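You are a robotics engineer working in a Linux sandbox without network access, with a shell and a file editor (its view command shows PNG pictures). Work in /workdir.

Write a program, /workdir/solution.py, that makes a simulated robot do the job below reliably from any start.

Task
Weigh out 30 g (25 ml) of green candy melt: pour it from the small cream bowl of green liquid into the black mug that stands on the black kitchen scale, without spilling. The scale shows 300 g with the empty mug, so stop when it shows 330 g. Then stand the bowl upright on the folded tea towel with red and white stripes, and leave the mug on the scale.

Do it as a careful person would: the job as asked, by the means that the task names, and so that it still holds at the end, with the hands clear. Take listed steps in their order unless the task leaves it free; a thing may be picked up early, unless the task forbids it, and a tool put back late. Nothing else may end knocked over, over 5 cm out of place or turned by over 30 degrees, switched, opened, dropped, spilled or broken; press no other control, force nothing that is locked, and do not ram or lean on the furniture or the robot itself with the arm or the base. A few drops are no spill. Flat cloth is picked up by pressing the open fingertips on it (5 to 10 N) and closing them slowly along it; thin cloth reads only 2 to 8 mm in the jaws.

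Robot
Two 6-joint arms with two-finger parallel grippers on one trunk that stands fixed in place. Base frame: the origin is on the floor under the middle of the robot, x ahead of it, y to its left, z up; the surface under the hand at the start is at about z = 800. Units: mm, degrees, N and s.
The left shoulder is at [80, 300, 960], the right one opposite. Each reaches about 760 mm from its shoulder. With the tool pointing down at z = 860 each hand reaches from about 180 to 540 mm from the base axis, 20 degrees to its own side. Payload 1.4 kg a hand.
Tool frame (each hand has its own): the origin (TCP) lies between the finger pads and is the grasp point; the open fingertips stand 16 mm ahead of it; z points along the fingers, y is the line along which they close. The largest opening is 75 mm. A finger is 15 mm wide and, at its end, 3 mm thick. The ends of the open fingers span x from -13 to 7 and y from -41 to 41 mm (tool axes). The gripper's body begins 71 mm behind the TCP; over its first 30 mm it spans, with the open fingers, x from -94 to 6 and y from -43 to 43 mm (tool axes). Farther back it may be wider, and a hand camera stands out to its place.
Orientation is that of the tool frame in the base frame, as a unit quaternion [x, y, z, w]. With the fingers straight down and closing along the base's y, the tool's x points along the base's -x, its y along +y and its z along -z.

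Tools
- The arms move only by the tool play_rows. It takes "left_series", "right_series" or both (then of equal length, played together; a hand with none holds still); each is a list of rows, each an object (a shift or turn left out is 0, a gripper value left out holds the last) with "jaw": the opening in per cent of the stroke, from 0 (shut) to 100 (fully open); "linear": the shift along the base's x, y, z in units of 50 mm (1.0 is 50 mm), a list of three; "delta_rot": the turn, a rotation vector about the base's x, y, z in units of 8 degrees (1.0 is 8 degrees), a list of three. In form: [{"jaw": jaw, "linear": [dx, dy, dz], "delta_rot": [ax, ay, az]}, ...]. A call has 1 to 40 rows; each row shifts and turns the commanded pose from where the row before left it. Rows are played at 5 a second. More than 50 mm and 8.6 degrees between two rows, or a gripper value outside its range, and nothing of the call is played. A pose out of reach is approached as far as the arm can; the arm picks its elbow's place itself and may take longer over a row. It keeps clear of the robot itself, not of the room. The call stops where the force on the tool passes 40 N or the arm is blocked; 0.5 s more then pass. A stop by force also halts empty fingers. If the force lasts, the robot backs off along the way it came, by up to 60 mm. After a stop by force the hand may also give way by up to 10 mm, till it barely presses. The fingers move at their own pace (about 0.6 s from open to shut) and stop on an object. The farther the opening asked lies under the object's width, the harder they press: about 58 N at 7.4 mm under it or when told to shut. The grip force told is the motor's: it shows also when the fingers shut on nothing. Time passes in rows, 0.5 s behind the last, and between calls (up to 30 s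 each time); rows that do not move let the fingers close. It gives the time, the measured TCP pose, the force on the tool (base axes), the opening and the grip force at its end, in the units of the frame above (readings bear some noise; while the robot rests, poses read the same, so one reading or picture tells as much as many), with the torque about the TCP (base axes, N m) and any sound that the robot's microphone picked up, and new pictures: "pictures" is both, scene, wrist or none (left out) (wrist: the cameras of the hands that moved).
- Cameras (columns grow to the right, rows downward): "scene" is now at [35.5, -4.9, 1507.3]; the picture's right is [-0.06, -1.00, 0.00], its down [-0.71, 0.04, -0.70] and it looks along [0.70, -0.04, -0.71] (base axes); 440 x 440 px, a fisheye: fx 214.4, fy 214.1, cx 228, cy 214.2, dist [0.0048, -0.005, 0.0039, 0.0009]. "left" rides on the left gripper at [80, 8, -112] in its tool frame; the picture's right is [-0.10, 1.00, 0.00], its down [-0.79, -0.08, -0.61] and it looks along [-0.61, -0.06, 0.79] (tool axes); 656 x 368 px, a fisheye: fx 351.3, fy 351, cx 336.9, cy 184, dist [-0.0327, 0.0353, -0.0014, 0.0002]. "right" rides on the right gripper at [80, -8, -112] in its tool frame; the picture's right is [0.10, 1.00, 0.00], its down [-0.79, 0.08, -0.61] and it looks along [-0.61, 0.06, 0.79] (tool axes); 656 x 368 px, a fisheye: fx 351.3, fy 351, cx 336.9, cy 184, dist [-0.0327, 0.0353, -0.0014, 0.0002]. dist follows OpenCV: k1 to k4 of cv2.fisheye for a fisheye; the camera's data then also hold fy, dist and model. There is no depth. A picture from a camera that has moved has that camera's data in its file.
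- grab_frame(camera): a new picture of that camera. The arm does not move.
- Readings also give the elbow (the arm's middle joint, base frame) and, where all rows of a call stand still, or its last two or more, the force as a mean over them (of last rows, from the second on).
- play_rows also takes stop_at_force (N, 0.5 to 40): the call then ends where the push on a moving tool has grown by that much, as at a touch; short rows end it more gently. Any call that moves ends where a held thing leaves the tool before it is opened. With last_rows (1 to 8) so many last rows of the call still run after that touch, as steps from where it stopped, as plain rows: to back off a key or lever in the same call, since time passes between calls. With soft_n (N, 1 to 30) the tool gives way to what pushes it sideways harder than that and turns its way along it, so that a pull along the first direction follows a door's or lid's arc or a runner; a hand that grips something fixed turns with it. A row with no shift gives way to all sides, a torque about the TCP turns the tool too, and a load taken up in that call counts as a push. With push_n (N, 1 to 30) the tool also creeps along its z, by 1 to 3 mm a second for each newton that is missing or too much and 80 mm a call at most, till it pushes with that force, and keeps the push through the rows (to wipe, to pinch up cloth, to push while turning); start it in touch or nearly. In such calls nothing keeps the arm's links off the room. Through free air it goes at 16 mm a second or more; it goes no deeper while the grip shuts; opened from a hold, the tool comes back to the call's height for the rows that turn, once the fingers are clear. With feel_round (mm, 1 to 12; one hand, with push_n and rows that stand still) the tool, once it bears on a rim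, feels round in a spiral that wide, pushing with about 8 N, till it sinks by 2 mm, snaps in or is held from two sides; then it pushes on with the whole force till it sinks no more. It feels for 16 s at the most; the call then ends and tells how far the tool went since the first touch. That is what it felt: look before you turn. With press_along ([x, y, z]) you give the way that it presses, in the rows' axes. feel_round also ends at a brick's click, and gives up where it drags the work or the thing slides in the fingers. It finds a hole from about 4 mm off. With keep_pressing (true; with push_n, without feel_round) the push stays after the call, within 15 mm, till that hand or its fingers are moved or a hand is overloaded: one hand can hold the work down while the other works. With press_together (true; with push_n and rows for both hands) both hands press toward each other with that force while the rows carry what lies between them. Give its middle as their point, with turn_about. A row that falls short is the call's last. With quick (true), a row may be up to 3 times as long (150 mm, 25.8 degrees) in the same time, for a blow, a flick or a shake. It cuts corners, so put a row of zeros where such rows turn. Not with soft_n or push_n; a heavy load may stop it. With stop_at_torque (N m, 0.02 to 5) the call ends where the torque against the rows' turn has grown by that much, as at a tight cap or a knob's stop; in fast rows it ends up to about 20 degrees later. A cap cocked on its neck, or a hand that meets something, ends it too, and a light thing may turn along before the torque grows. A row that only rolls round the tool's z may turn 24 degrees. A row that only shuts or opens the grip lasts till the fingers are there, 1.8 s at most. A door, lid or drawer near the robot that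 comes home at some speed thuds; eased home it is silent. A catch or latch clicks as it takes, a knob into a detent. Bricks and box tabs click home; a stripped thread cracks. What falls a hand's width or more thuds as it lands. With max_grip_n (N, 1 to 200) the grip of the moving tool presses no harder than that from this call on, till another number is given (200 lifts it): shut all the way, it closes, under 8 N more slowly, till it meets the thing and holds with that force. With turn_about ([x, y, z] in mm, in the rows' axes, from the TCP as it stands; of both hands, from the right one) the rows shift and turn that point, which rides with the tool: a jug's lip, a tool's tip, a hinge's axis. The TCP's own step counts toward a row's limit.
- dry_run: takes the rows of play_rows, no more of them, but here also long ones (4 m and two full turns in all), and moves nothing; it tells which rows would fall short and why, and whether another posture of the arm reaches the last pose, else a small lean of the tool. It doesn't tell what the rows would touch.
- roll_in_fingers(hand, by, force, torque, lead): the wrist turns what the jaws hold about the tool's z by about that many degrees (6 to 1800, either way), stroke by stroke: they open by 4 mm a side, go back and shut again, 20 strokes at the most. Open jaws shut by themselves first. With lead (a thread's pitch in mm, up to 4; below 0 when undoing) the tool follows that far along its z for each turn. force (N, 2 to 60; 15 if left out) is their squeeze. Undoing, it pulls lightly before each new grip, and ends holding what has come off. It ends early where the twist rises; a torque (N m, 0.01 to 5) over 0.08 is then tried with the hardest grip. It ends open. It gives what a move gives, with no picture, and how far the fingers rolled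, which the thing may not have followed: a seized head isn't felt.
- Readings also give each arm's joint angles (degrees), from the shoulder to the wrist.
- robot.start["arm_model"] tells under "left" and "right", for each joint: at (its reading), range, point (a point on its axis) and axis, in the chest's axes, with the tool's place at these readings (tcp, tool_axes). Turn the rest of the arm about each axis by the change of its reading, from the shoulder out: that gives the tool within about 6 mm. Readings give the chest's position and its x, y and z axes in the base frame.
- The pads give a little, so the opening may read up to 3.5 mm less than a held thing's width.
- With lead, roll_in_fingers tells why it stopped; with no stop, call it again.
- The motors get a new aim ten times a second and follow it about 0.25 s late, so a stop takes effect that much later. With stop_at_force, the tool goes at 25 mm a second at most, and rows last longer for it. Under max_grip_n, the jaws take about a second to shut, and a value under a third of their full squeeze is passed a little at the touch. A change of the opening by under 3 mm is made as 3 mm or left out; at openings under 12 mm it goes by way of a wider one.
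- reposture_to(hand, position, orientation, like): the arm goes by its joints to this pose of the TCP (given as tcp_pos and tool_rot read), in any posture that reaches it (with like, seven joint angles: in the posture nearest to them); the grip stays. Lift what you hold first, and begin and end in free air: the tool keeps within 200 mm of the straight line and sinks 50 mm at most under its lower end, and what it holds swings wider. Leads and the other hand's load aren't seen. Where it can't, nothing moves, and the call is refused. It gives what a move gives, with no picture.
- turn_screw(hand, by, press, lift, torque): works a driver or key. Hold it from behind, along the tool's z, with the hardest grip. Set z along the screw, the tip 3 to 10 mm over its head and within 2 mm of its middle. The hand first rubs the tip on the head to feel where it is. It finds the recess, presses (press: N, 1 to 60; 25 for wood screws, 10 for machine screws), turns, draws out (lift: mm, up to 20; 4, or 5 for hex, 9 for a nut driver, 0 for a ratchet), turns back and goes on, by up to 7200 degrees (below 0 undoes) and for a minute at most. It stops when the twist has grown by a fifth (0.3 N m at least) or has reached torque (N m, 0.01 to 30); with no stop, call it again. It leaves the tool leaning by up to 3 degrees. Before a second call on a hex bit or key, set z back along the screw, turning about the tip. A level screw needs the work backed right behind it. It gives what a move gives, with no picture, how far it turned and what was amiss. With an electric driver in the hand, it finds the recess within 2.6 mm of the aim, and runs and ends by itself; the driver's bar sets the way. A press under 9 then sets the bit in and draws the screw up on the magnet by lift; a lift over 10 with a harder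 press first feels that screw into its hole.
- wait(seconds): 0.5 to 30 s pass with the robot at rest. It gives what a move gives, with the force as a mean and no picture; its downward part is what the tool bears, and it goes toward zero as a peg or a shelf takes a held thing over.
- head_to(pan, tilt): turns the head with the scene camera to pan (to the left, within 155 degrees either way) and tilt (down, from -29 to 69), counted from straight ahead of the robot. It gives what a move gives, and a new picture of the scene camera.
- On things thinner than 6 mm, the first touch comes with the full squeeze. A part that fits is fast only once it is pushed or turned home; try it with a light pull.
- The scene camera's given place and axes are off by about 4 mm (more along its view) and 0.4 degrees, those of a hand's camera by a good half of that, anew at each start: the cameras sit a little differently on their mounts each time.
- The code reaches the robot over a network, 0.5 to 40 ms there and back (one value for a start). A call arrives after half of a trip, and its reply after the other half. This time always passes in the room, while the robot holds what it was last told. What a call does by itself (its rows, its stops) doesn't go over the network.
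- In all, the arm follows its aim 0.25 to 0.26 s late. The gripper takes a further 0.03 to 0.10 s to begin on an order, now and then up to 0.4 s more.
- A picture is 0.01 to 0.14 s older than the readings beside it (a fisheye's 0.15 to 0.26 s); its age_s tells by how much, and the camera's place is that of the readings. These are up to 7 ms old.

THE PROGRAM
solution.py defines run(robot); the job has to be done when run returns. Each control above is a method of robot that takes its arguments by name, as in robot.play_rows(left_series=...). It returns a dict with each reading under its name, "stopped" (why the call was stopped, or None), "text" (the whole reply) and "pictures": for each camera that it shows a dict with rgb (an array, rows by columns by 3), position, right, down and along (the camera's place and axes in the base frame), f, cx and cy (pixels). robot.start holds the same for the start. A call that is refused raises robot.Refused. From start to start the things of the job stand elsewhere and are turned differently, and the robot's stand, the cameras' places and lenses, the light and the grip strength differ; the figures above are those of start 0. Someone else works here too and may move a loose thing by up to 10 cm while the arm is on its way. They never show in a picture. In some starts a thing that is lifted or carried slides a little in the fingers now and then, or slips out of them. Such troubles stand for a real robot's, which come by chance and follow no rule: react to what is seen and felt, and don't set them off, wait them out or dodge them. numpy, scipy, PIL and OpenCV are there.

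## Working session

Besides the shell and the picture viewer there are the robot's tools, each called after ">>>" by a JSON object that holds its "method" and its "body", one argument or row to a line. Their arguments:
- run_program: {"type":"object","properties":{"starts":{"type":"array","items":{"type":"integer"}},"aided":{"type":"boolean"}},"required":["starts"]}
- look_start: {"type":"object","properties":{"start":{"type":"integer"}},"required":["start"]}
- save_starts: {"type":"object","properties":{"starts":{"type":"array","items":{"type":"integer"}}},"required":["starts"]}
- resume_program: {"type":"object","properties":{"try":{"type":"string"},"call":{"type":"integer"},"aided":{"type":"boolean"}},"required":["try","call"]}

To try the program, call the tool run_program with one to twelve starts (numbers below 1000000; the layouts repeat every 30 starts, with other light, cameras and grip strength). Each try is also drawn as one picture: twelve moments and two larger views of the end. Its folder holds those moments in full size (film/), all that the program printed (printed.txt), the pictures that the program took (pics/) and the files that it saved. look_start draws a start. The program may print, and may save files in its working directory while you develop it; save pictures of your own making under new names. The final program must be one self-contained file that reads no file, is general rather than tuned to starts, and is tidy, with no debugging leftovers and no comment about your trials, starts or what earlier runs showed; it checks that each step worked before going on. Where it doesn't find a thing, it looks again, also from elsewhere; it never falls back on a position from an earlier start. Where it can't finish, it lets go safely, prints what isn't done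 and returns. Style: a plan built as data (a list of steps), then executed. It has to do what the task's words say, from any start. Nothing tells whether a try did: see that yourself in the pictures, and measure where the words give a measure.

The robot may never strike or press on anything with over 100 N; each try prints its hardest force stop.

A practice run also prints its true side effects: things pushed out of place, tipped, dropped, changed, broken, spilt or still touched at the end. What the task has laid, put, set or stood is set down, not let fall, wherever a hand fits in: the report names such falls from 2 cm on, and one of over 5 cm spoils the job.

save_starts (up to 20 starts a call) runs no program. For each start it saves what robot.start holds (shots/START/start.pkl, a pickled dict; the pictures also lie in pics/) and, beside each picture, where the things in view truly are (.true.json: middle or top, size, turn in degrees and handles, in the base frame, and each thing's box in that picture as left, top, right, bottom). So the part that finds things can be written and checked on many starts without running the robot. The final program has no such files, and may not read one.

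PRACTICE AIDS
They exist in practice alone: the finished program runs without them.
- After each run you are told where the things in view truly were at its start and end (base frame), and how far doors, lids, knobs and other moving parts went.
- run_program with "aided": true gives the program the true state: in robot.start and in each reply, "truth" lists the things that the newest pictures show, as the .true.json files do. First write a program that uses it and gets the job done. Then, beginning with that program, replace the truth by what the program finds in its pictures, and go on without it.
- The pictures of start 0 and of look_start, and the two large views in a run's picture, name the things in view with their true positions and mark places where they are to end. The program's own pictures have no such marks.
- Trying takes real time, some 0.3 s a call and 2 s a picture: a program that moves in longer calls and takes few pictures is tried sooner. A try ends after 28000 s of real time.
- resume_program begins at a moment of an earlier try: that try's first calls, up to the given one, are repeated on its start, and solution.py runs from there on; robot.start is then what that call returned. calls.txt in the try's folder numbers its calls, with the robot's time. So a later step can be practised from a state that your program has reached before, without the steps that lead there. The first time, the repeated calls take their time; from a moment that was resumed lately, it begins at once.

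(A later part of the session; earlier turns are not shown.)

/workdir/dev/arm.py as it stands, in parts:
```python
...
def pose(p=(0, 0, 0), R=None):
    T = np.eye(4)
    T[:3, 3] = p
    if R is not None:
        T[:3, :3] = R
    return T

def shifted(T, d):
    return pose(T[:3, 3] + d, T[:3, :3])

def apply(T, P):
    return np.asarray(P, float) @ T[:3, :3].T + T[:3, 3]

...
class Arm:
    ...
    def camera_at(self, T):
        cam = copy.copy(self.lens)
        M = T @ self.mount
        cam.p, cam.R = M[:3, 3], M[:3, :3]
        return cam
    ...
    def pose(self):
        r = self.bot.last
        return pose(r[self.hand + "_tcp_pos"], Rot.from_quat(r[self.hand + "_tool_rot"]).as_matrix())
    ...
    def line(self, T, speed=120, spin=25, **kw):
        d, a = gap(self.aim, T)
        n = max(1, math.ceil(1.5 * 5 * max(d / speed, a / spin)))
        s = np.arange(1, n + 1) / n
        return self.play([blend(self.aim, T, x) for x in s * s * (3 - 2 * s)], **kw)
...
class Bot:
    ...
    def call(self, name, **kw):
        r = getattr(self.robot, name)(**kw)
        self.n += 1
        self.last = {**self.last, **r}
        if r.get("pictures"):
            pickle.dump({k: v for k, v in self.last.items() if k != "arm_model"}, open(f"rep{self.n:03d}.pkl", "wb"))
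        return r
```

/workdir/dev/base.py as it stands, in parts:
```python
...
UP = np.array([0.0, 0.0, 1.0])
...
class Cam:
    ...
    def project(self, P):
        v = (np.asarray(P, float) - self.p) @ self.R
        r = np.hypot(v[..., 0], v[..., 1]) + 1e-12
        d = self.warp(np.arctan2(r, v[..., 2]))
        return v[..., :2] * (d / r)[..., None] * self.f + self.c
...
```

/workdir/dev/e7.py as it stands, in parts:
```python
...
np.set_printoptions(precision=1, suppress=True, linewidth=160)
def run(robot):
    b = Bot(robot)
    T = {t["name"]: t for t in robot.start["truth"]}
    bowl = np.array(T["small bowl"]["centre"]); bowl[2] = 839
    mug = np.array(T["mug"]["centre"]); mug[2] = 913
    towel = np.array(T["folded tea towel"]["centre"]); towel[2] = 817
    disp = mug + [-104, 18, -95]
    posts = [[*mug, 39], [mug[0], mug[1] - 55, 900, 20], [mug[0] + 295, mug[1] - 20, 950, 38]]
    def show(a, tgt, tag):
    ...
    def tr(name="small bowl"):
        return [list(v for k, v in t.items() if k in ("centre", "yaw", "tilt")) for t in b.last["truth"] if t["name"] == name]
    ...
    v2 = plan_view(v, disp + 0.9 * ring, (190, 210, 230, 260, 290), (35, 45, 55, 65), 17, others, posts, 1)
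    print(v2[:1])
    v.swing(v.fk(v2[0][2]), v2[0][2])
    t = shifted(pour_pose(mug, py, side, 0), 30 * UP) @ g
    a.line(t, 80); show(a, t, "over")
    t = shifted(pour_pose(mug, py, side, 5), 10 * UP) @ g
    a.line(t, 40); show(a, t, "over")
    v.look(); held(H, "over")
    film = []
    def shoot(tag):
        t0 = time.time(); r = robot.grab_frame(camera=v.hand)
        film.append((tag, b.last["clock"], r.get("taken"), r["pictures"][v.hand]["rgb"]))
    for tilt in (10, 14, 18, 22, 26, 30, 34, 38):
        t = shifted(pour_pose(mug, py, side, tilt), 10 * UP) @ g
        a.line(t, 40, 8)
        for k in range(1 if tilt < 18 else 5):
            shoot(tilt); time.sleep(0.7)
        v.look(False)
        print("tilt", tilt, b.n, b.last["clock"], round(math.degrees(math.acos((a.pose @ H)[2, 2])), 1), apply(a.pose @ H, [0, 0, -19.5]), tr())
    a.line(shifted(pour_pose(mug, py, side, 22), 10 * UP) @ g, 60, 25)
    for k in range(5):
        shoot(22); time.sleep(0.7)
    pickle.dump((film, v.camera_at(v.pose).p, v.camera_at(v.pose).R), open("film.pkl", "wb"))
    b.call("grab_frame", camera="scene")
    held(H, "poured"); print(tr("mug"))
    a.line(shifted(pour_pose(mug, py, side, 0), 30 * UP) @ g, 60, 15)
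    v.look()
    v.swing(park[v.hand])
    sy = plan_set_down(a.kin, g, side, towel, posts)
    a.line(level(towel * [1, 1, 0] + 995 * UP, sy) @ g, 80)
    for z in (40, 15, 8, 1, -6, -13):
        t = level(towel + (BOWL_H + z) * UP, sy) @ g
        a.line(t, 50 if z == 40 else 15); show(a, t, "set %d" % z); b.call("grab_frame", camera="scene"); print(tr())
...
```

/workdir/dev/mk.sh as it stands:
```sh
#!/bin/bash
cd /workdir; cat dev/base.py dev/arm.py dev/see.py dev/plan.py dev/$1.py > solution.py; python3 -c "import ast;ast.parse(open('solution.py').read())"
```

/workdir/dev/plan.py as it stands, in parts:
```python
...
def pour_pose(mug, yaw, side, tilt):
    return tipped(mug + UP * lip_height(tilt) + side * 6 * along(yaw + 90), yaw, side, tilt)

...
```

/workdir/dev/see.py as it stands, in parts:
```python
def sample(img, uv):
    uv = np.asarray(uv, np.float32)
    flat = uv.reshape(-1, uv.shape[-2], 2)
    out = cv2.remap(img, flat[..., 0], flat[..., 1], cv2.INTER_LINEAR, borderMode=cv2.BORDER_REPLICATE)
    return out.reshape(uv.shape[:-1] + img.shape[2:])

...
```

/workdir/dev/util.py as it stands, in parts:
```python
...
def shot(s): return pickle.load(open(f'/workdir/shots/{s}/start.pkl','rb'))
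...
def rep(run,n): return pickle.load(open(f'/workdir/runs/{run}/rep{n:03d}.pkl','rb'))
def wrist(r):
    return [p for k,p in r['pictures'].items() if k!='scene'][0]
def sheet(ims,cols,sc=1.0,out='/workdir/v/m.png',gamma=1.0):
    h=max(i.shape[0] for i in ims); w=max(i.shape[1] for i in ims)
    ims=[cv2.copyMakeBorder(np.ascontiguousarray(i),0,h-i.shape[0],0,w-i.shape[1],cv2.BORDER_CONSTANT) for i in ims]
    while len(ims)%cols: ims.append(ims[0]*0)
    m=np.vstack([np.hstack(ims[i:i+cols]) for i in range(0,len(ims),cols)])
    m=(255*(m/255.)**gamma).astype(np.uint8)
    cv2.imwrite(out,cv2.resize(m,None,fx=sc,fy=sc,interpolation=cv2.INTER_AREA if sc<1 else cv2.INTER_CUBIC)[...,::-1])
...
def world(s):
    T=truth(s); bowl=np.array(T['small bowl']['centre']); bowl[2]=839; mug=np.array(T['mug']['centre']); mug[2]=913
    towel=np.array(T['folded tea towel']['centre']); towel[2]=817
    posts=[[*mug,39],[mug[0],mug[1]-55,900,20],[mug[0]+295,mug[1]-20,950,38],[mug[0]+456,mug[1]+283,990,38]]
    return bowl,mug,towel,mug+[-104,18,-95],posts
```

```bash
cd /workdir; python3 -c "
exec(open('dev/util.py').read())
ims=[]
for s in (1,2,12,20):
    f,p,R=pickle.load(open(f'runs/012_start{s}/film.pkl','rb')); print(len(f),[(x[0],x[1],x[2]) for x in f[:9]])
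    ims.append(f[20][3][:260])
sheet(ims,2,1,gamma=.8)
"
```

```text
37 [(10, 62.3, ''), (14, 64.4, ''), (18, 66.5, ''), (18, 66.5, ''), (18, 66.5, ''), (18, 66.5, ''), (18, 66.5, ''), (22, 71.5, ''), (22, 71.5, '')]
37 [(10, 69.1, ''), (14, 71.2, ''), (18, 73.4, ''), (18, 73.4, ''), (18, 73.4, ''), (18, 73.4, ''), (18, 73.4, ''), (22, 78.5, ''), (22, 78.5, '')]
37 [(10, 61.3, ''), (14, 63.4, ''), (18, 65.4, ''), (18, 65.4, ''), (18, 65.4, ''), (18, 65.4, ''), (18, 65.4, ''), (22, 70.4, ''), (22, 70.4, '')]
37 [(10, 64.0, ''), (14, 66.0, ''), (18, 68.1, ''), (18, 68.1, ''), (18, 68.1, ''), (18, 68.1, ''), (18, 68.1, ''), (22, 73.0, ''), (22, 73.0, '')]
```

View /workdir/v/m.png

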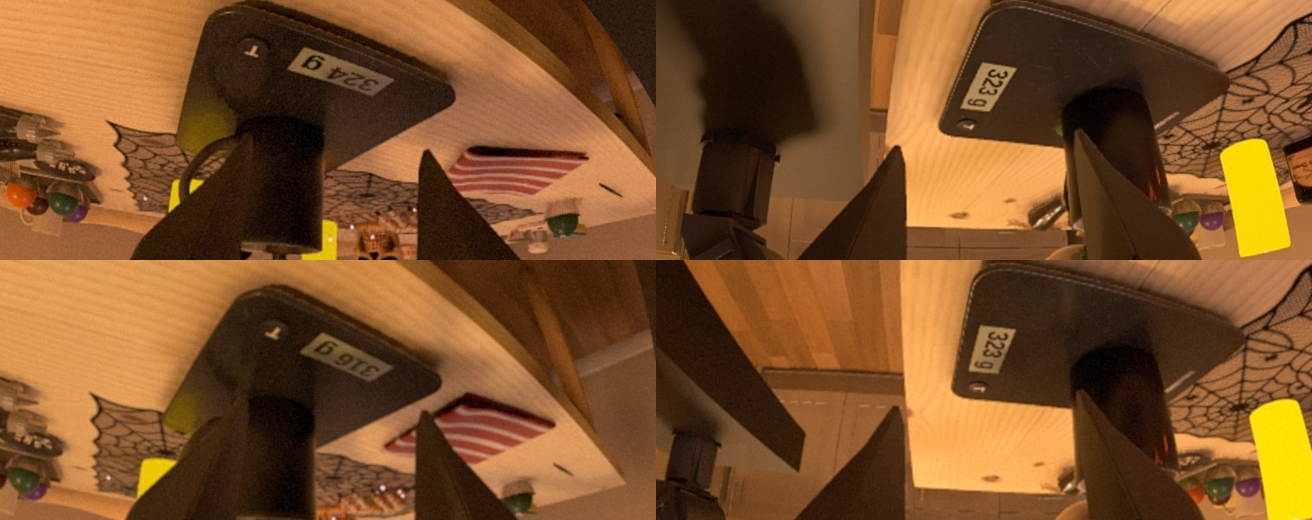

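```bash
cd /workdir; cat > dev/t5.py <<'EOF'
exec(open('dev/util.py').read())
def plan_picture(cam, middle, half, per_mm):
    u=np.arange(-half[0]*per_mm,half[0]*per_mm)+.5; v=np.arange(-half[1]*per_mm,half[1]*per_mm)+.5
    U,V=np.meshgrid(u/per_mm,v/per_mm)
    return middle+np.stack([-V,-U,0*U],-1)
allc={}
ims=[]
for s in (1,2,12,20):
    f,p,R=pickle.load(open(f'runs/012_start{s}/film.pkl','rb')); bowl,mug,towel,disp,posts=world(s)
    cam=Cam(shot(s)['pictures']['left']); cam.p,cam.R=p,R
    uv=cam.project(plan_picture(cam,disp,(70,50),3)).astype(np.float32)
    O=[cv2.remap(x[3],uv[...,0],uv[...,1],cv2.INTER_CUBIC) for x in f]
    g=cv2.GaussianBlur(np.mean(O,0).astype(np.float32).mean(2),(0,0),1.5)
    lo=np.median(g); 
    n,lab,st,ce=cv2.connectedComponentsWithStats((g>lo*1.0+0.45*(np.percentile(g[100:200,120:300],85)-lo)).astype(np.uint8))
    k=min(range(1,n),key=lambda i:abs(st[i,4]-10000)+10*np.hypot(*(ce[i]-[210,150])))
    r=cv2.minAreaRect(np.argwhere(lab==k)[:,::-1].astype(np.float32)); print(s,(np.array(r[0])-[210,150])/3,np.array(r[1])/3,r[2])
    ims.append(O[20])
    c=np.array(r[0]).astype(int)
    allc[s]=[o[c[1]-42:c[1]+42,c[0]-105:c[0]+105] for o in O]
sheet(ims,4,.75,gamma=.8)
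a=cv2.imread('v/m.png')
crops=[]
for s in allc:
    for i,c in enumerate(allc[s]):
        c=c.astype(np.float32).mean(2); c=np.clip((c-np.percentile(c,3))*255/(np.percentile(c,97)-np.percentile(c,3)),0,255).astype(np.uint8)
        crops.append(cv2.resize(np.dstack([c]*3),(126,50),interpolation=cv2.INTER_AREA))
    crops=crops[:-37]+crops[-35:]+[crops[0]*0]*5
sheet(crops,10,1); b=cv2.imread('v/m.png'); cv2.imwrite('v/m.png',np.vstack([a[:,:1260],b]))
EOF
python3 dev/t5.py
```

```text
1 [2.67 9.67] [58.67 22.67] -0.0
2 [15.32  0.24] [25.64 67.42] 88.10660552978516
12 [-17.82 -10.72] [27.9  66.79] 89.27933502197266
20 [20.08 -1.79] [66.67 26.21] 0.42757248878479004
```

View /workdir/v/m.png

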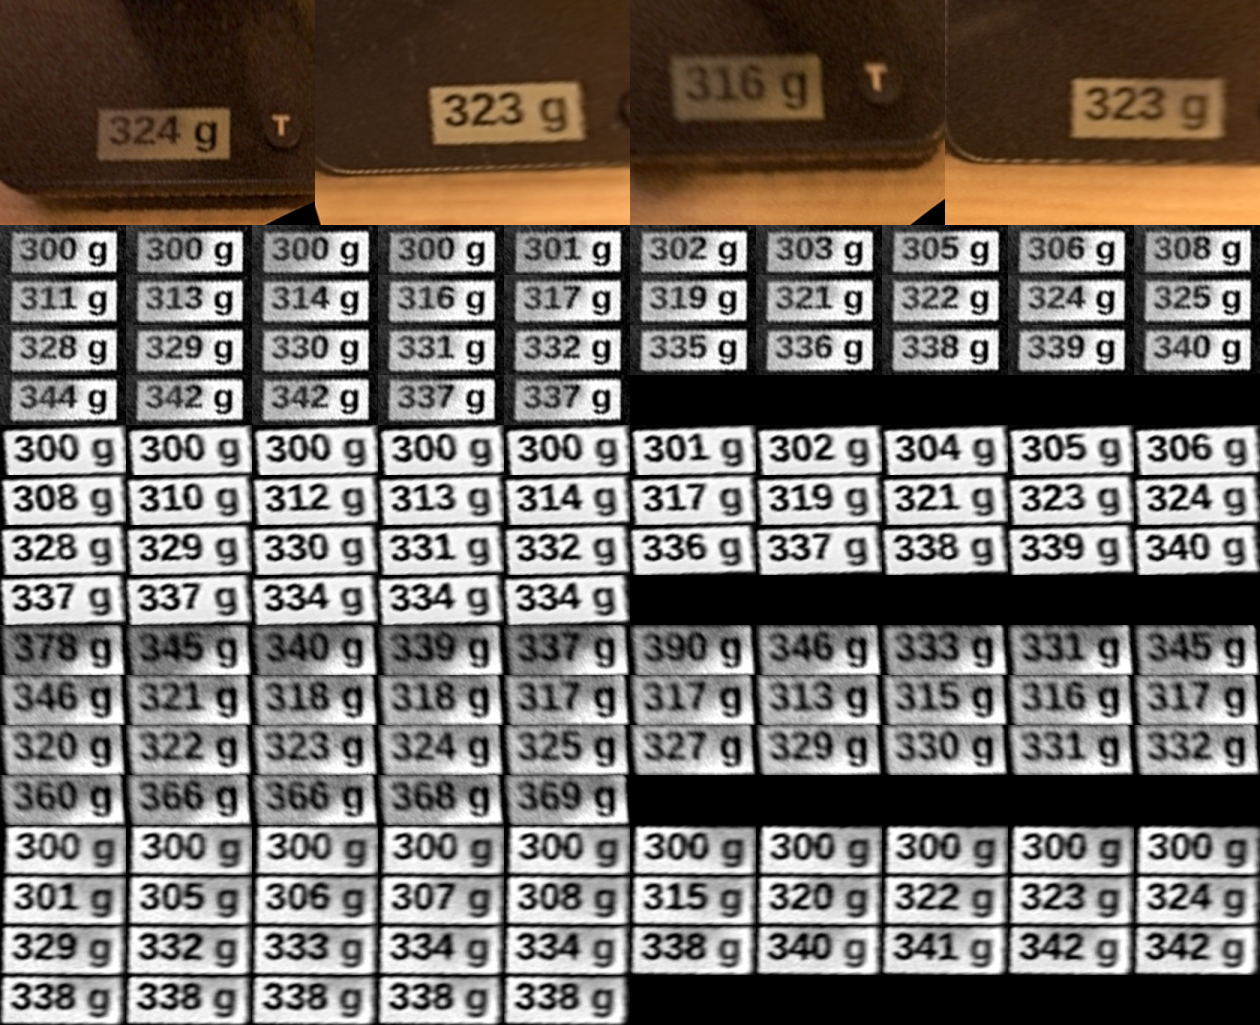

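```bash
cd /workdir; python3 -c "
exec(open('dev/util.py').read())
ims=[]
for s in (1,2,12,20):
    fs=sorted(glob.glob(f'runs/012_start{s}/rep*.pkl'))
    v='right' if s in (1,12) else 'left'
    R=[pickle.load(open(f,'rb')) for f in fs]
    k=[r for r in R if v in r['pictures'] and len(r['pictures'])==1]
    print([r['clock'] for r in k[-3:]])
    ims+= [k[-2]['pictures'][v]['rgb'][:300,180:540],k[-1]['pictures'][v]['rgb'][:300,180:540]]
sheet(ims,4,.9,gamma=.7)
"; ls runs/012_start2/film
```

```text
[86.6, 91.6, 105.6]
[93.8, 99.0, 113.1]
[85.1, 90.1, 103.8]
[87.8, 92.7, 106.2]
00_0s.png
01_19s.png
02_30s.png
03_50s.png
04_69s.png
05_79s.png
06_95s.png
07_105s.png
08_128s.png
09_136s.png
10_139s.png
11_147s.png
```

View /workdir/v/m.png

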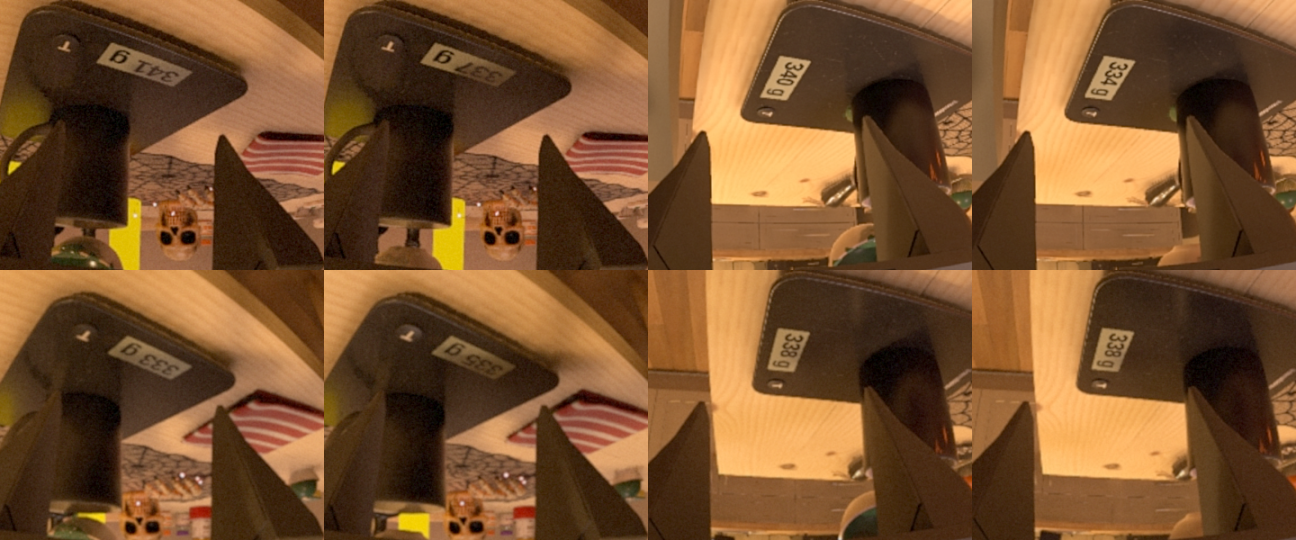

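View /workdir/runs/012_start2/film.png

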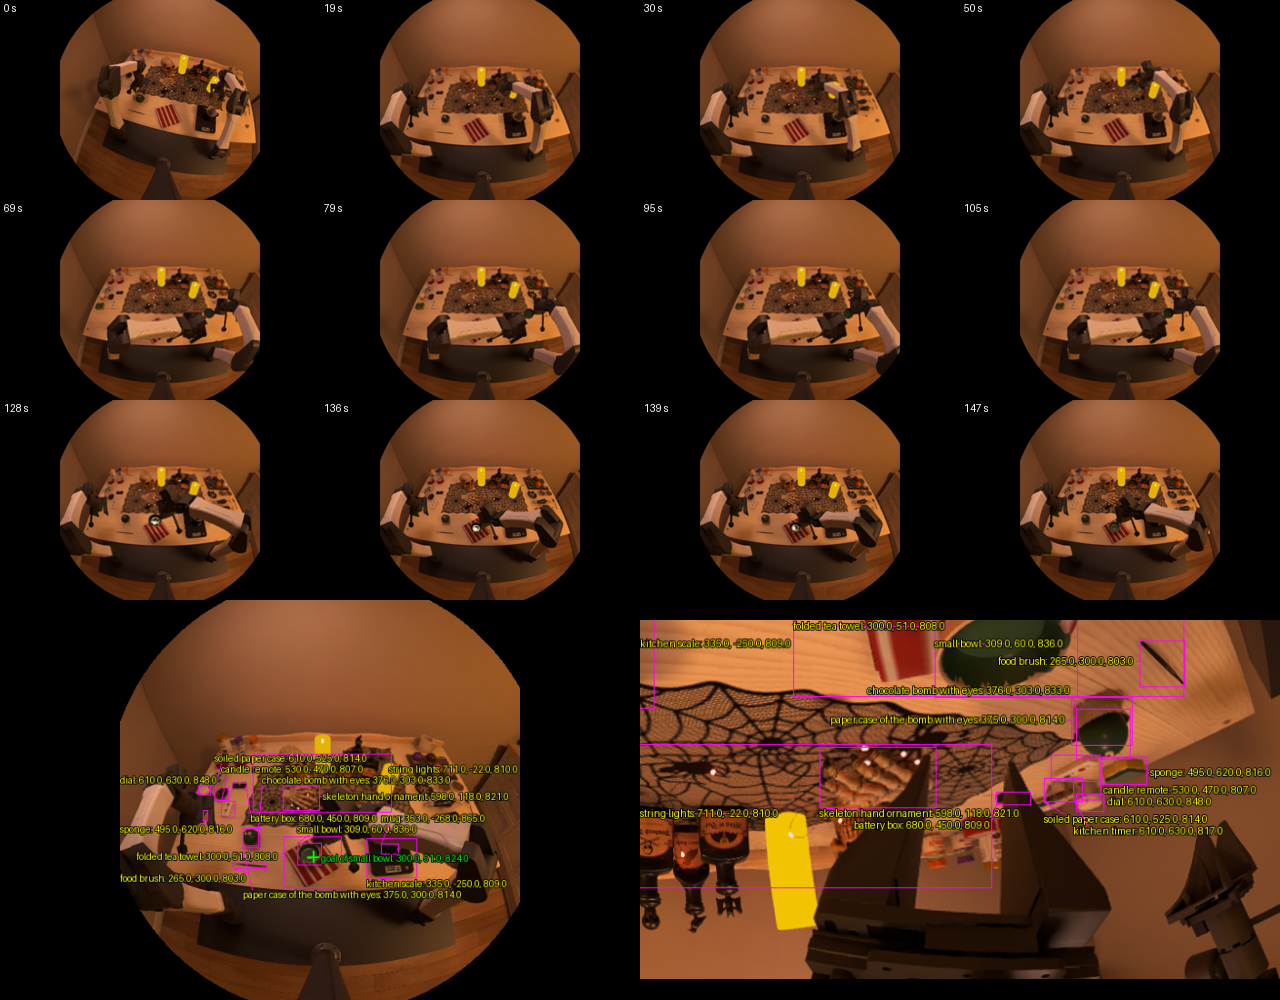

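```bash
cd /workdir; cat > dev/t6.py <<'EOF'
exec(open('dev/util.py').read())
LAB={1:[300]*6+[301,302,303,305,306,308,311,313,314,316,317,319,321,322,324,325,328,329,330,331,332,335,336,338,339,340,344,342,342,337,337],
2:[300]*7+[301,302,304,305,306,308,310,312,313,314,317,319,321,323,324,328,329,330,331,332,336,337,338,339,340,337,337,334,334,334],
12:[0,0,378,345,340,339,337,390,346,333,331,345,346,321,318,318,317,317,313,315,316,317,320,322,323,324,325,327,329,330,331,332,360,366,366,368,369],
20:[300]*12+[301,305,306,307,308,315,320,322,323,324,329,332,333,334,334,338,340,341,342,342]+[338]*5}
R0={1:((2.67,9.67),(58.67,22.67)),2:((15.32,.24),(67.42,25.64)),12:((-17.8,-10.7),(66.8,26)),20:((20.08,-1.79),(66.67,26.21))}
K=4; W,Hh=62,24; M=5
data={}
for s in LAB:
    f,p,R=pickle.load(open(f'runs/012_start{s}/film.pkl','rb')); bowl,mug,towel,disp,posts=world(s)
    cam=Cam(shot(s)['pictures']['left']); cam.p,cam.R=p,R
    U,V=np.meshgrid((np.arange((W+2*M)*K)+.5)/K-W/2-M,(np.arange((Hh+2*M)*K)+.5)/K-Hh/2-M)
    (cx,cy),(w,h)=R0[s]
    def maps(x):
        d=1+x[6]*U/1000+x[7]*V/1000
        u=cx+x[0]+(U*w/W*(1+x[2]/30)+V*x[3]/12)/d; v=cy+x[1]+(V*h/Hh*(1+x[4]/12)+U*x[5]/30)/d
        return cam.project(disp+np.stack([-v,-u,0*u],-1)).astype(np.float32)
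    G=[x[3].astype(np.float32).mean(2) for x in f]; mean=cv2.GaussianBlur(np.mean(G,0),(0,0),.6)
    def cost(x):
        uv=maps(x); o=cv2.remap(mean,uv[...,0],uv[...,1],cv2.INTER_CUBIC); e=2; m=M*K
        a=o[m+e,m:-m]-o[m-1-e,m:-m]; b=o[-m-1-e,m:-m]-o[-m+e,m:-m]; c=o[m:-m,m+e]-o[m:-m,m-1-e]; d=o[m:-m,-m-1-e]-o[m:-m,-m+e]
        return -(a.mean()+b.mean()+c.mean()+d.mean())
    from scipy.optimize import minimize
    x=np.zeros(6)
    for k in range(3): x=minimize(lambda x:cost(np.r_[x,0,0]),x,method='Nelder-Mead',options=dict(initial_simplex=np.vstack([x,x+.7*np.eye(6)]),maxfev=600)).x
    uv=maps(np.r_[x,0,0]); print(s,x)
    O=[cv2.remap(g,uv[...,0],uv[...,1],cv2.INTER_CUBIC) for g in G]
    N=[]
    for o in O:
        inner=o[M*K+6:-M*K-6,M*K+6:-M*K-6]
        top=cv2.GaussianBlur(cv2.dilate(cv2.GaussianBlur(inner,(0,0),1.5),np.ones((31,31))),(0,0),12)
        N.append(o/cv2.copyMakeBorder(top,M*K+6,M*K+6,M*K+6,M*K+6,cv2.BORDER_REPLICATE))
    data[s]=(np.array(N),LAB[s])
pickle.dump(data,open('/tmp/digits.pkl','wb'))
ims=[]
for s in data:
    N,L=data[s]
    for v in (300,330,338,323):
        k=[i for i,l in enumerate(L) if l==v]
        ims.append(np.dstack([np.clip(N[k].mean(0)*240,0,255).astype(np.uint8) if k else np.zeros_like(N[0],np.uint8)]*3))
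sheet(ims,4,1)
EOF
python3 dev/t6.py
```

```text
1 [ 0.25  0.2  -0.18 -0.08 -0.22 -0.26]
2 [ 0.02  0.26 -0.55  1.2  -0.12 -1.13]
12 [-0.05 -0.2  -0.39  1.01  0.85 -0.43]
20 [ 0.19  0.05 -0.16 -0.34 -0.09  0.16]
```

View /workdir/v/m.png

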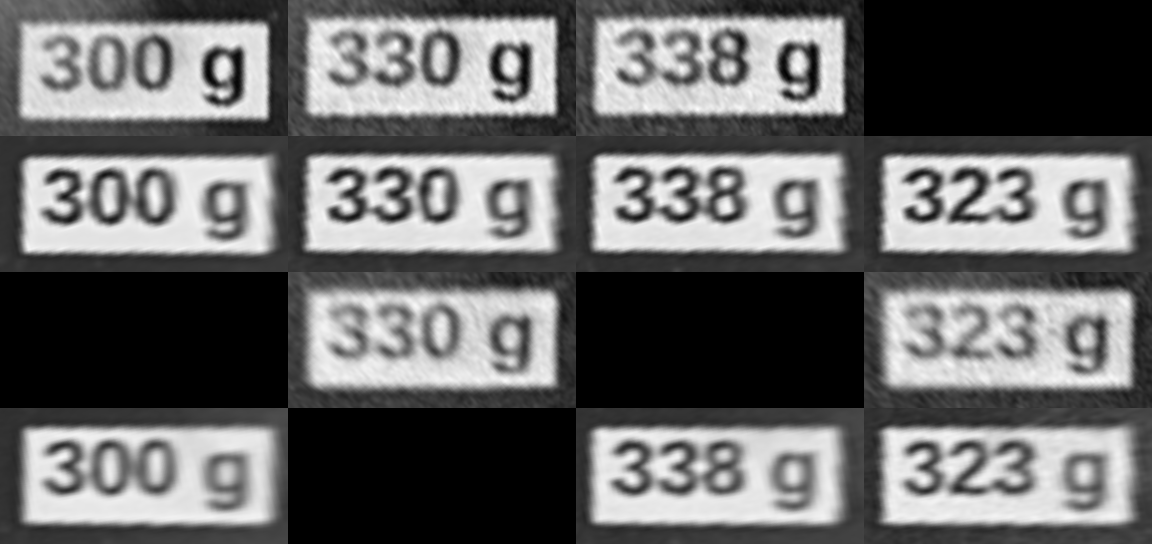

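```bash
cd /workdir; cat > dev/t7.py <<'EOF'
exec(open('dev/util.py').read())
data=pickle.load(open('/tmp/digits.pkl','rb'))
def flat(o):
    o=o.astype(np.float32); h=o-cv2.GaussianBlur(o,(0,0),10); return h/np.sqrt(cv2.GaussianBlur(h*h,(0,0),16))
N,L=data[2]; ref=N[[i for i,l in enumerate(L) if l//10==33]].mean(0)
A={}
for rnd in range(2):
    al=[]
    for s in (1,2,20,12):
        for o,l in zip(*data[s]):
            if not l: continue
            m=np.ones(o.shape,np.uint8); m[25:100,85:175]=0
            Wp=np.eye(2,3,dtype=np.float32)
            _,Wp=cv2.findTransformECC(flat(ref),flat(o),Wp,cv2.MOTION_AFFINE,(3,50,1e-5),m,5)
            al.append((s,l,cv2.warpAffine(o,Wp,o.shape[::-1],flags=cv2.INTER_LINEAR|cv2.WARP_INVERSE_MAP,borderMode=cv2.BORDER_REPLICATE)))
    ref=np.mean([o for s,l,o in al if s!=12],0)
prof=np.mean([o for s,l,o in al if l==300],0)[35:88].mean(0); print(np.round(prof[30:250:2],2))
adv=44.8; x0=40.0
def cell(o,x,n=11.2):
    c=cv2.warpAffine(o,np.float32([[1,0,-x+8],[0,1,-20]]),(45+16+3,96))
    c=c.copy(); hi=np.percentile(c[5:90,8:53],85); lo=np.percentile(c[5:90,8:53],4); return np.clip((hi-c)/(hi-lo),0,1.2)
G=[]
for d in range(10):
    cs=[cell(o,x0+adv*k) for s,l,o in al if s!=12 for k in (1,2) if int(str(l)[k])==d]
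    G.append(np.mean(cs,0))
G.append(np.mean([cell(o,199) for s,l,o in al if s!=12],0))
B=[]
for g in G:
    u=g+1.3*(g-cv2.GaussianBlur(g,(0,0),4)); u=np.clip((u-.25)/.55,0,1)
    B.append(u)
sheet([np.dstack([np.clip(255-g*230,0,255).astype(np.uint8)]*3) for g in G+B],11,1.5)
rows=[]
small=[cv2.resize(b[8:88,8:52] if i<10 else b[8:88,8:56],(11 if i<10 else 12,20),interpolation=cv2.INTER_AREA) for i,b in enumerate(B)]
for r in range(20): print(' '.join(''.join('.-+#'[int(min(3,v*3+.5))] for v in s[r]) for s in small))
EOF
python3 dev/t7.py
```

```text
[0.96 0.95 0.93 0.9  0.86 0.8  0.74 0.7  0.67 0.66 0.66 0.67 0.67 0.67 0.66 0.63 0.57 0.51 0.45 0.42 0.42 0.48 0.58 0.69 0.79 0.84 0.83 0.77 0.67 0.56 0.48 0.44 0.46
 0.53 0.62 0.7  0.75 0.76 0.74 0.69 0.61 0.53 0.46 0.44 0.47 0.55 0.65 0.73 0.77 0.76 0.7  0.6  0.51 0.45 0.44 0.47 0.54 0.62 0.69 0.73 0.74 0.71 0.65 0.57 0.49 0.44
 0.43 0.47 0.56 0.67 0.78 0.85 0.9  0.92 0.93 0.94 0.94 0.94 0.94 0.94 0.94 0.92 0.9  0.86 0.79 0.72 0.63 0.57 0.52 0.52 0.54 0.59 0.65 0.7  0.74 0.75 0.74 0.71 0.66
 0.59 0.52 0.46 0.45 0.48 0.55 0.66 0.77 0.86 0.91 0.94]
....--..... .....-..... ....--..... ........... ........... ...------.. ....---.... ..---..--.. ....--..... ....--..... ............
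..+####+... ...+###.... .-+####+-.. .-+####+-.. .....+##+.. .+#######+. ..-#####-.. -########+- .-+#####-.. ..+####+-.. ............
.+######+.. .+#####-... -########-. -########-. ....+###+.. -####++##+. .-#######+. -#########. -########+. .########.. ............
-##+..+##-. -######.... +##+..+##+. +##+..+##+. ...-####+.. -##+....... .###-.-##+. .--...-##+. -##+..-##+. -##+..+##+. ............
+##-..-##+. -+-.+##.... -+-...-##+. -+-...-##+. ...#####+.. -##-....... -##-....... ......+##-. +##-...##+. +##....###. .-+###++##-.
+##....##+. ....+##.... ......-##+. ......+##-. ..+#+-##+.. -##++++-... +##-....... .....+##-.. -##-..-##+. +##....+##. -#########+.
+##....###. ....###.... .....-###-. ...-++##-.. .-##..+#+.. -#######+-. +#######+.. ....-###... .-##++##+.. +##-..-###- +##+-.-###-.
+##....###- ....###.... ....-###+.. ...+###+... .##-..+#+.. +###++###+. +####+###+. ....+##-... .-######-.. +###--+###- ###-...+##-.
###....###. ....###.... ...+###+... ...-++##+.. +#+...+#+.. .--...-###- +##-..-###. ...-##+.... -###+-+##-. .+########. ###....-##-.
###....##+. ....###.... ..+##+-.... ......+##+. ##+--+###-. .......+##- +##....###- ...###-.... +##-...###- ..----+###. ###....-##-.
+##-..-##+. ....###.... .+##+...... ---....###- ##########+ .......+##- +##....+##. ..-###..... ##+....+##- .......##+. ###....+##-.
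-##+..+##-. ....+#+.... -##+....... ###...-###. -++++####+- +#+-..-###. -##+...##+. ..-##+..... +##....###- -++...-##-. +##-..-###-.
.###++##+.. -+++###+++. ####++++++. +###++###-. .....-##+.. +###++###+. .###++###-. ..+##+..... -##+-+###+. -###++###.. -###++####-.
.-######-.. +#########- ##########- .+######+.. .....-##+.. .+######+.. .-######+.. .-###+..... .+######+.. .+######-.. .-########-.
...-++-.... .-+-----+-. ----------. ..--++-.... ......--... ..---+-.... ...--+-.... ..---...... ..-+++-.... ..--++-.... ...--..-##-.
........... ........... ........... ........... ........... ........... ........... ........... ........... ........... .--....+##-.
........... ........... ........... ........... ........... ........... ........... ........... ........... ........... -###+-+##+..
........... ........... ........... ........... ........... ........... ........... ........... ........... ........... .+######+-..
........... ........... ........... ........... ........... ........... ........... ........... ........... ........... ...-++--....
........... ........... ........... ........... ........... ........... ........... ........... ........... ........... ............
```

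View /workdir/v/m.png

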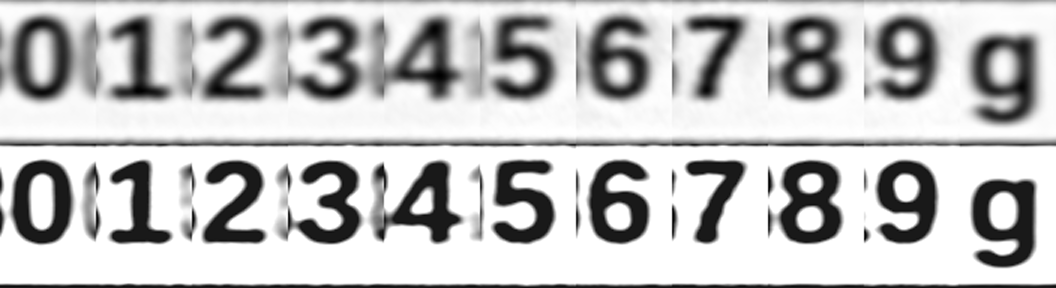

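```bash
cd /workdir; cat > dev/read.py <<'EOF'

GLYPHS = """
....--..... .....-..... ....--..... ....--..... ........... ...------.. ....---.... ..-------.. ....--..... ....--..... ............
..+####+... ...+###.... .-+####+-.. .-+####+-.. .....+##+.. .+#######+. ..-#####-.. -########+- .-+#####-.. ..+####+-.. ............
.+######+.. .+#####.... -########-. -########-. ....+###+.. -########+. .-#######+. -#########. -########+. .########.. ............
-##+..+##-. -######.... +##+..+##+. +##+..+##+. ...-####+.. -##+....... .###-.-##+. .--...-##+. -##+..-##+. -##+..+##+. ............
+##-..-##+. -+-.+##.... -+-...-##+. -+-...-##+. ...#####+.. -##-....... -##-....... ......+##-. +##-...##+. +##....###. .-+###++##-.
+##....##+. ....+##.... ......-##+. ......+##-. ..+#+-##+.. -##++++-... +##-....... .....+##-.. -##-..-##+. +##....+##. -#########+.
+##....###. ....###.... .....-###-. ...-++##-.. .-##..+#+.. -#######+-. +#######+.. ....-###... .-##++##+.. +##-..-###- +##+-.-###-.
+##....###. ....###.... ....-###+.. ...+###+... .##-..+#+.. +###++###+. +####+###+. ....+##-... .-######-.. +###--+###- ###-...+##-.
+##....###. ....###.... ...+###+... ...-++##+.. +#+...+#+.. .--...-###- +##-..-###. ...-##+.... -###+-+##-. .+########. ###....-##-.
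+##....##+. ....###.... ..+##+-.... ......+##+. ##+--+###-. .......+##- +##....###- ...###-.... +##-...###- ..----+###. ###....-##-.
+##-..-##+. ....###.... .+##+...... ---....###- ##########+ .......+##- +##....+##. ..-###..... ##+....+##- .......##+. ###....+##-.
-##+..+##-. ....###.... -##+....... ###...-###. -++++####+- +#+-..-###. -##+...##+. ..-##+..... +##....###- -++...-##-. +##-..-###-.
.###++##+.. -+++###+++. ####++++++. +###++###-. .....-##+.. +###++###+. .###++###-. ..+##+..... -##+-+###+. -###++###.. -###++####-.
.-######-.. +#########- ##########- .+######+.. .....-##+.. .+######+.. .-######+.. ..+##+..... .+######+.. .+######-.. .-########-.
...-++-.... .---------. ----------. ..--++-.... ......--... ..---+-.... ...--+-.... ..---...... ..-+++-.... ..--++-.... ...--..-##-.
........... ........... ........... ........... ........... ........... ........... ........... ........... ........... .--....+##-.
........... ........... ........... ........... ........... ........... ........... ........... ........... ........... -###+-+##+..
........... ........... ........... ........... ........... ........... ........... ........... ........... ........... .+######+-..
"""
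FACE = (144, 68)


def ink(glyph, left):
    """A glyph as it lies on the display's face, which is drawn at 2 px a mm with 5 mm of border."""
    cells = np.float32([[".-+#".index(c) / 3 for c in row.split()[glyph]] for row in GLYPHS.strip().splitlines()])
    return cv2.warpAffine(cells, np.float32([[2, 0, 2 * left + 0.5], [0, 2, 14.5]]), FACE)


def contrast(img):
    detail = img - cv2.GaussianBlur(img, (0, 0), 6)
    return detail / np.sqrt(cv2.GaussianBlur(detail * detail, (0, 0), 9) + 1e-6)


class Display:
    """Finds the scale's display in a hand's picture and reads its three digits."""

    def __init__(self, frame):
        self.frame, self.warp = frame, None
        self.blank = np.full(FACE[::-1], 0.15, np.float32)
        self.blank[10:58, 10:134] = 1
        self.blank -= ink(10, 49.75)
        self.digits = np.array([[ink(d, 10 + 11.2 * k) for d in range(10)] for k in range(3)])
        self.typical = cv2.GaussianBlur(self.blank - self.digits[0, 3] - self.digits[1:].mean(1).sum(0), (0, 0), 1.5)

    def pixels(self, cam, warp, size):
        uv = np.stack([*np.meshgrid(np.arange(size[0]), np.arange(size[1])), np.ones(size[::-1])], -1) @ warp.T
        return cam.project(apply(self.frame, np.stack([-uv[..., 1], -uv[..., 0], 0 * uv[..., 0]], -1)))

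    def find(self, cam, grey):
        wide = np.array([[1.0, 0, -120], [0, 1.0, -100]])
        top = np.log(cv2.GaussianBlur(sample(grey, self.pixels(cam, wide, (240, 200))), (0, 0), 0.8) + 10)
        found = []
        for size, angle in itertools.product((0.88, 0.94, 1.0, 1.07, 1.14), range(-12, 13, 4)):
            M = cv2.getRotationMatrix2D((72, 34), angle, size / 2) + [[0, 0, -36], [0, 0, -17]]
            look = cv2.warpAffine(self.typical, M, (72, 34), borderMode=cv2.BORDER_REPLICATE)
            _, score, _, at = cv2.minMaxLoc(cv2.matchTemplate(top, look, cv2.TM_CCOEFF_NORMED))
            found.append((score, M + np.c_[np.zeros((2, 2)), at + wide[:, 2]]))
        return max(found, key=lambda f: f[0])[1]

    def settle(self, cam, grey, warp):
        face = cv2.GaussianBlur(sample(grey, self.pixels(cam, warp, FACE)), (0, 0), 1.0)
        try:
            score, step = cv2.findTransformECC(contrast(self.typical), contrast(face), np.eye(2, 3, dtype=np.float32),
                                               cv2.MOTION_AFFINE, (3, 25, 1e-3), None, 3)
        except cv2.error:
            return warp, 0.0
        return warp @ np.vstack([step, [0, 0, 1]]), score

    def read(self, cam):
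        """The grams shown, or None where the picture leaves doubt."""
        grey = cam.rgb.astype(np.float32).mean(2)
        score = 0.0
        if self.warp is not None:
            warp, score = self.settle(cam, grey, self.warp)
        if score < 0.75:
            warp, score = self.settle(cam, grey, self.settle(cam, grey, self.find(cam, grey))[0])
        self.dbg = (score,)
        if score < 0.6:
            return None
        self.warp = warp
        uv = self.pixels(cam, warp, FACE)
        face = sample(grey, uv)
        J = np.c_[uv[34, 50] - uv[34, 49], uv[35, 49] - uv[34, 49]]
        offsets = np.stack(np.meshgrid(np.arange(-7, 8), np.arange(-7, 8)), -1) @ J.T
        tries = []
        for blur in (0.7, 1.05, 1.5):
            kernel = np.exp(-0.5 * (offsets ** 2).sum(-1) / blur ** 2).astype(np.float32)
            kernel /= kernel.sum()
            seen = cv2.GaussianBlur(face, (0, 0), 0.8)
            parts = [d.mean(0) for d in self.digits]
            fits = [None] * 3
            for k in (0, 2, 1, 2):
                x = round(20 + 22.4 * k)
                rest = self.blank - sum(parts[j] for j in range(3) if j != k)
                fits[k] = np.array([self.match(seen, rest - d, kernel, x) for d in self.digits[k]])
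                parts[k] = self.digits[k, fits[k].argmax()]
            tries.append(np.array(fits))
        fits = max(tries, key=lambda f: f.max(1).sum())
        second, best = np.sort(fits)[:, -2:].T
        self.dbg = (score, best.min(), ((1 - best) / (1 - second)).max(), int(fits.argmax(1) @ [100, 10, 1]))
        if best.min() < 0.6 or ((1 - best) / (1 - second)).max() > 0.9:
            return None
        return int(fits.argmax(1) @ [100, 10, 1])

    @staticmethod
    def match(seen, drawn, kernel, x):
        look = cv2.filter2D(drawn[5:55, x - 8:x + 30], -1, kernel)[8:-9, 8:-9]
        return cv2.matchTemplate(seen[12:47, x - 2:x + 23], look, cv2.TM_CCOEFF_NORMED).max()
EOF
cat > dev/t8.py <<'EOF'
exec(open('dev/util.py').read()); exec(open('dev/read.py').read())
exec(open('dev/t6.py').read().split('R0=')[0].split('\n',1)[1])
for s in LAB:
    f,p,R=pickle.load(open(f'runs/012_start{s}/film.pkl','rb')); bowl,mug,towel,disp,posts=world(s)
    cam=Cam(shot(s)['pictures']['left']); cam.p,cam.R=p,R
    D=Display(pose(disp)); out=[]; t=time.time()
    for x,l in zip(f,LAB[s]):
        cam.rgb=x[3]; g=D.read(cam); out.append(D.dbg)
        if g!=l: print(s,l,g,D.dbg)
    o=np.array([x for x in out if len(x)==4]); print(s,'min',o.min(0),'max',o.max(0),'med',np.median(o,0),(time.time()-t)/37)
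s=1; bowl,mug,towel,disp,posts=world(s); D=Display(pose(disp)); out=[]
for n in list(range(33,104,2))+[109]:
    cam=Cam(wrist(rep('011_start1',n))); g=D.read(cam); out.append((g,)+tuple(np.round(D.dbg,2).tolist()))
print(out)
EOF
python3 dev/t8.py
```

```text
1 min [  0.9    0.89   0.1  300.  ] max [  0.95   0.96   0.55 344.  ] med [  0.93   0.95   0.26 321.  ] 0.064002327016882
2 min [  0.91   0.96   0.09 300.  ] max [  0.96   0.98   0.29 340.  ] med [  0.94   0.97   0.13 319.  ] 0.06425625569111593
12 0 372 (0.9064472299716281, np.float32(0.86734045), np.float32(0.55317265), 372)
12 0 432 (0.8809648856622067, np.float32(0.84489024), np.float32(0.6129903), 432)
12 min [  0.88   0.84   0.14 313.  ] max [  0.94   0.96   0.61 432.  ] med [  0.91   0.93   0.32 331.  ] 0.06825515386220571
20 min [  0.9    0.91   0.13 300.  ] max [  0.96   0.97   0.4  342.  ] med [  0.94   0.95   0.23 320.  ] 0.06440175546182168
[(300, 0.83, 0.89, 0.52, 300.0), (300, 0.82, 0.9, 0.68, 300.0), (300, 0.82, 0.88, 0.65, 300.0), (300, 0.8, 0.82, 0.78, 300.0), (300, 0.81, 0.82, 0.8, 300.0), (300, 0.81, 0.83, 0.84, 300.0), (None, 0.82, 0.82, 0.98, 300.0), (None, 0.78, 0.76, 0.9, 300.0), (301, 0.79, 0.83, 0.76, 301.0), (None, 0.8, 0.81, 0.99, 309.0), (302, 0.8, 0.78, 0.56, 302.0), (300, 0.78, 0.8, 0.69, 300.0), (307, 0.81, 0.78, 0.79, 307.0), (300, 0.78, 0.81, 0.7, 300.0), (300, 0.8, 0.87, 0.66, 300.0), (300, 0.79, 0.73, 0.88, 300.0), (301, 0.81, 0.85, 0.75, 301.0), (301, 0.81, 0.86, 0.55, 301.0), (303, 0.81, 0.85, 0.7, 303.0), (305, 0.81, 0.87, 0.68, 305.0), (338, 0.79, 0.83, 0.84, 338.0), (None, 0.8, 0.84, 0.96, 328.0), (None, 0.83, 0.84, 0.95, 318.0), (313, 0.82, 0.88, 0.68, 313.0), (314, 0.79, 0.85, 0.57, 314.0), (317, 0.81, 0.87, 0.6, 317.0), (319, 0.81, 0.8, 0.69, 319.0), (322, 0.82, 0.83, 0.8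, 322.0), (323, 0.82, 0.84, 0.53, 323.0), (326, 0.81, 0.87, 0.62, 326.0), (327, 0.82, 0.78, 0.5, 327.0), (330, 0.82, 0.9, 0.4, 330.0), (331, 0.85, 0.87, 0.66, 331.0), (334, 0.82, 0.92, 0.39, 334.0), (335, 0.84, 0.91, 0.42, 335.0), (337, 0.84, 0.89, 0.54, 337.0), (336, 0.84, 0.85, 0.57, 336.0)]
```

```bash
cd /workdir; sed -i 's#dev/plan.py dev/\$1#dev/plan.py dev/read.py dev/$1#' dev/mk.sh; echo "exec(open('/workdir/dev/read.py').read())" >> dev/util.py; python3 - <<'EOF'
s=open('dev/e7.py').read()
s=s.replace("def run(robot):","import builtins\ndef print(*a):\n    with open('log.txt','a') as f: builtins.print(*a,file=f)\ndef run(robot):")
i=s.index("    film = []"); j=s.index('    b.call("grab_frame", camera="scene")\n    held')
s=s[:i]+'''    D = Display(pose(disp)); bias = np.zeros(3)
    def tip(tilt, spin=8):
        t = shifted(pour_pose(mug, py, side, tilt), 10 * UP) @ g
        a.line(shifted(t, bias), 40, spin)
        return t[:3, 3] - a.pose[:3, 3]
    bias = tip(7); bias = bias + 0.7 * tip(9)
    def watch(tag, n, dt=0.2):
        out = []; t0 = time.process_time(); c0 = b.last["clock"]
        for k in range(n):
            cam = v.camera_at(v.pose); cam.rgb = robot.grab_frame(camera=v.hand)["pictures"][v.hand]["rgb"]
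            out.append(D.read(cam)); time.sleep(dt)
        b.call("wait", seconds=0.5); b.call("grab_frame", camera="scene")
        print(tag, "t %.1f-%.1f" % (c0, b.last["clock"] - 1), "tilt %.1f" % math.degrees(math.acos((a.pose @ H)[2, 2])), tr(), [x and x - 300 for x in out])
    for tilt, spin, n, dt in PROG:
        tip(tilt, spin); watch(tilt, n, dt)
'''+s[j:]
s+="\nPROG = [(18, 8, 2, .2), (26, 8, 30, .4), (12, 25, 14, .2), (30, 12, 10, .2), (12, 25, 14, .2), (29, 12, 20, .4), (24, 25, 14, .2), (37, 15, 5, .2), (15, 25, 14, .2)]\n"
open('dev/e8.py','w').write(s)
EOF
dev/mk.sh e8
```

```text
(no output)
```

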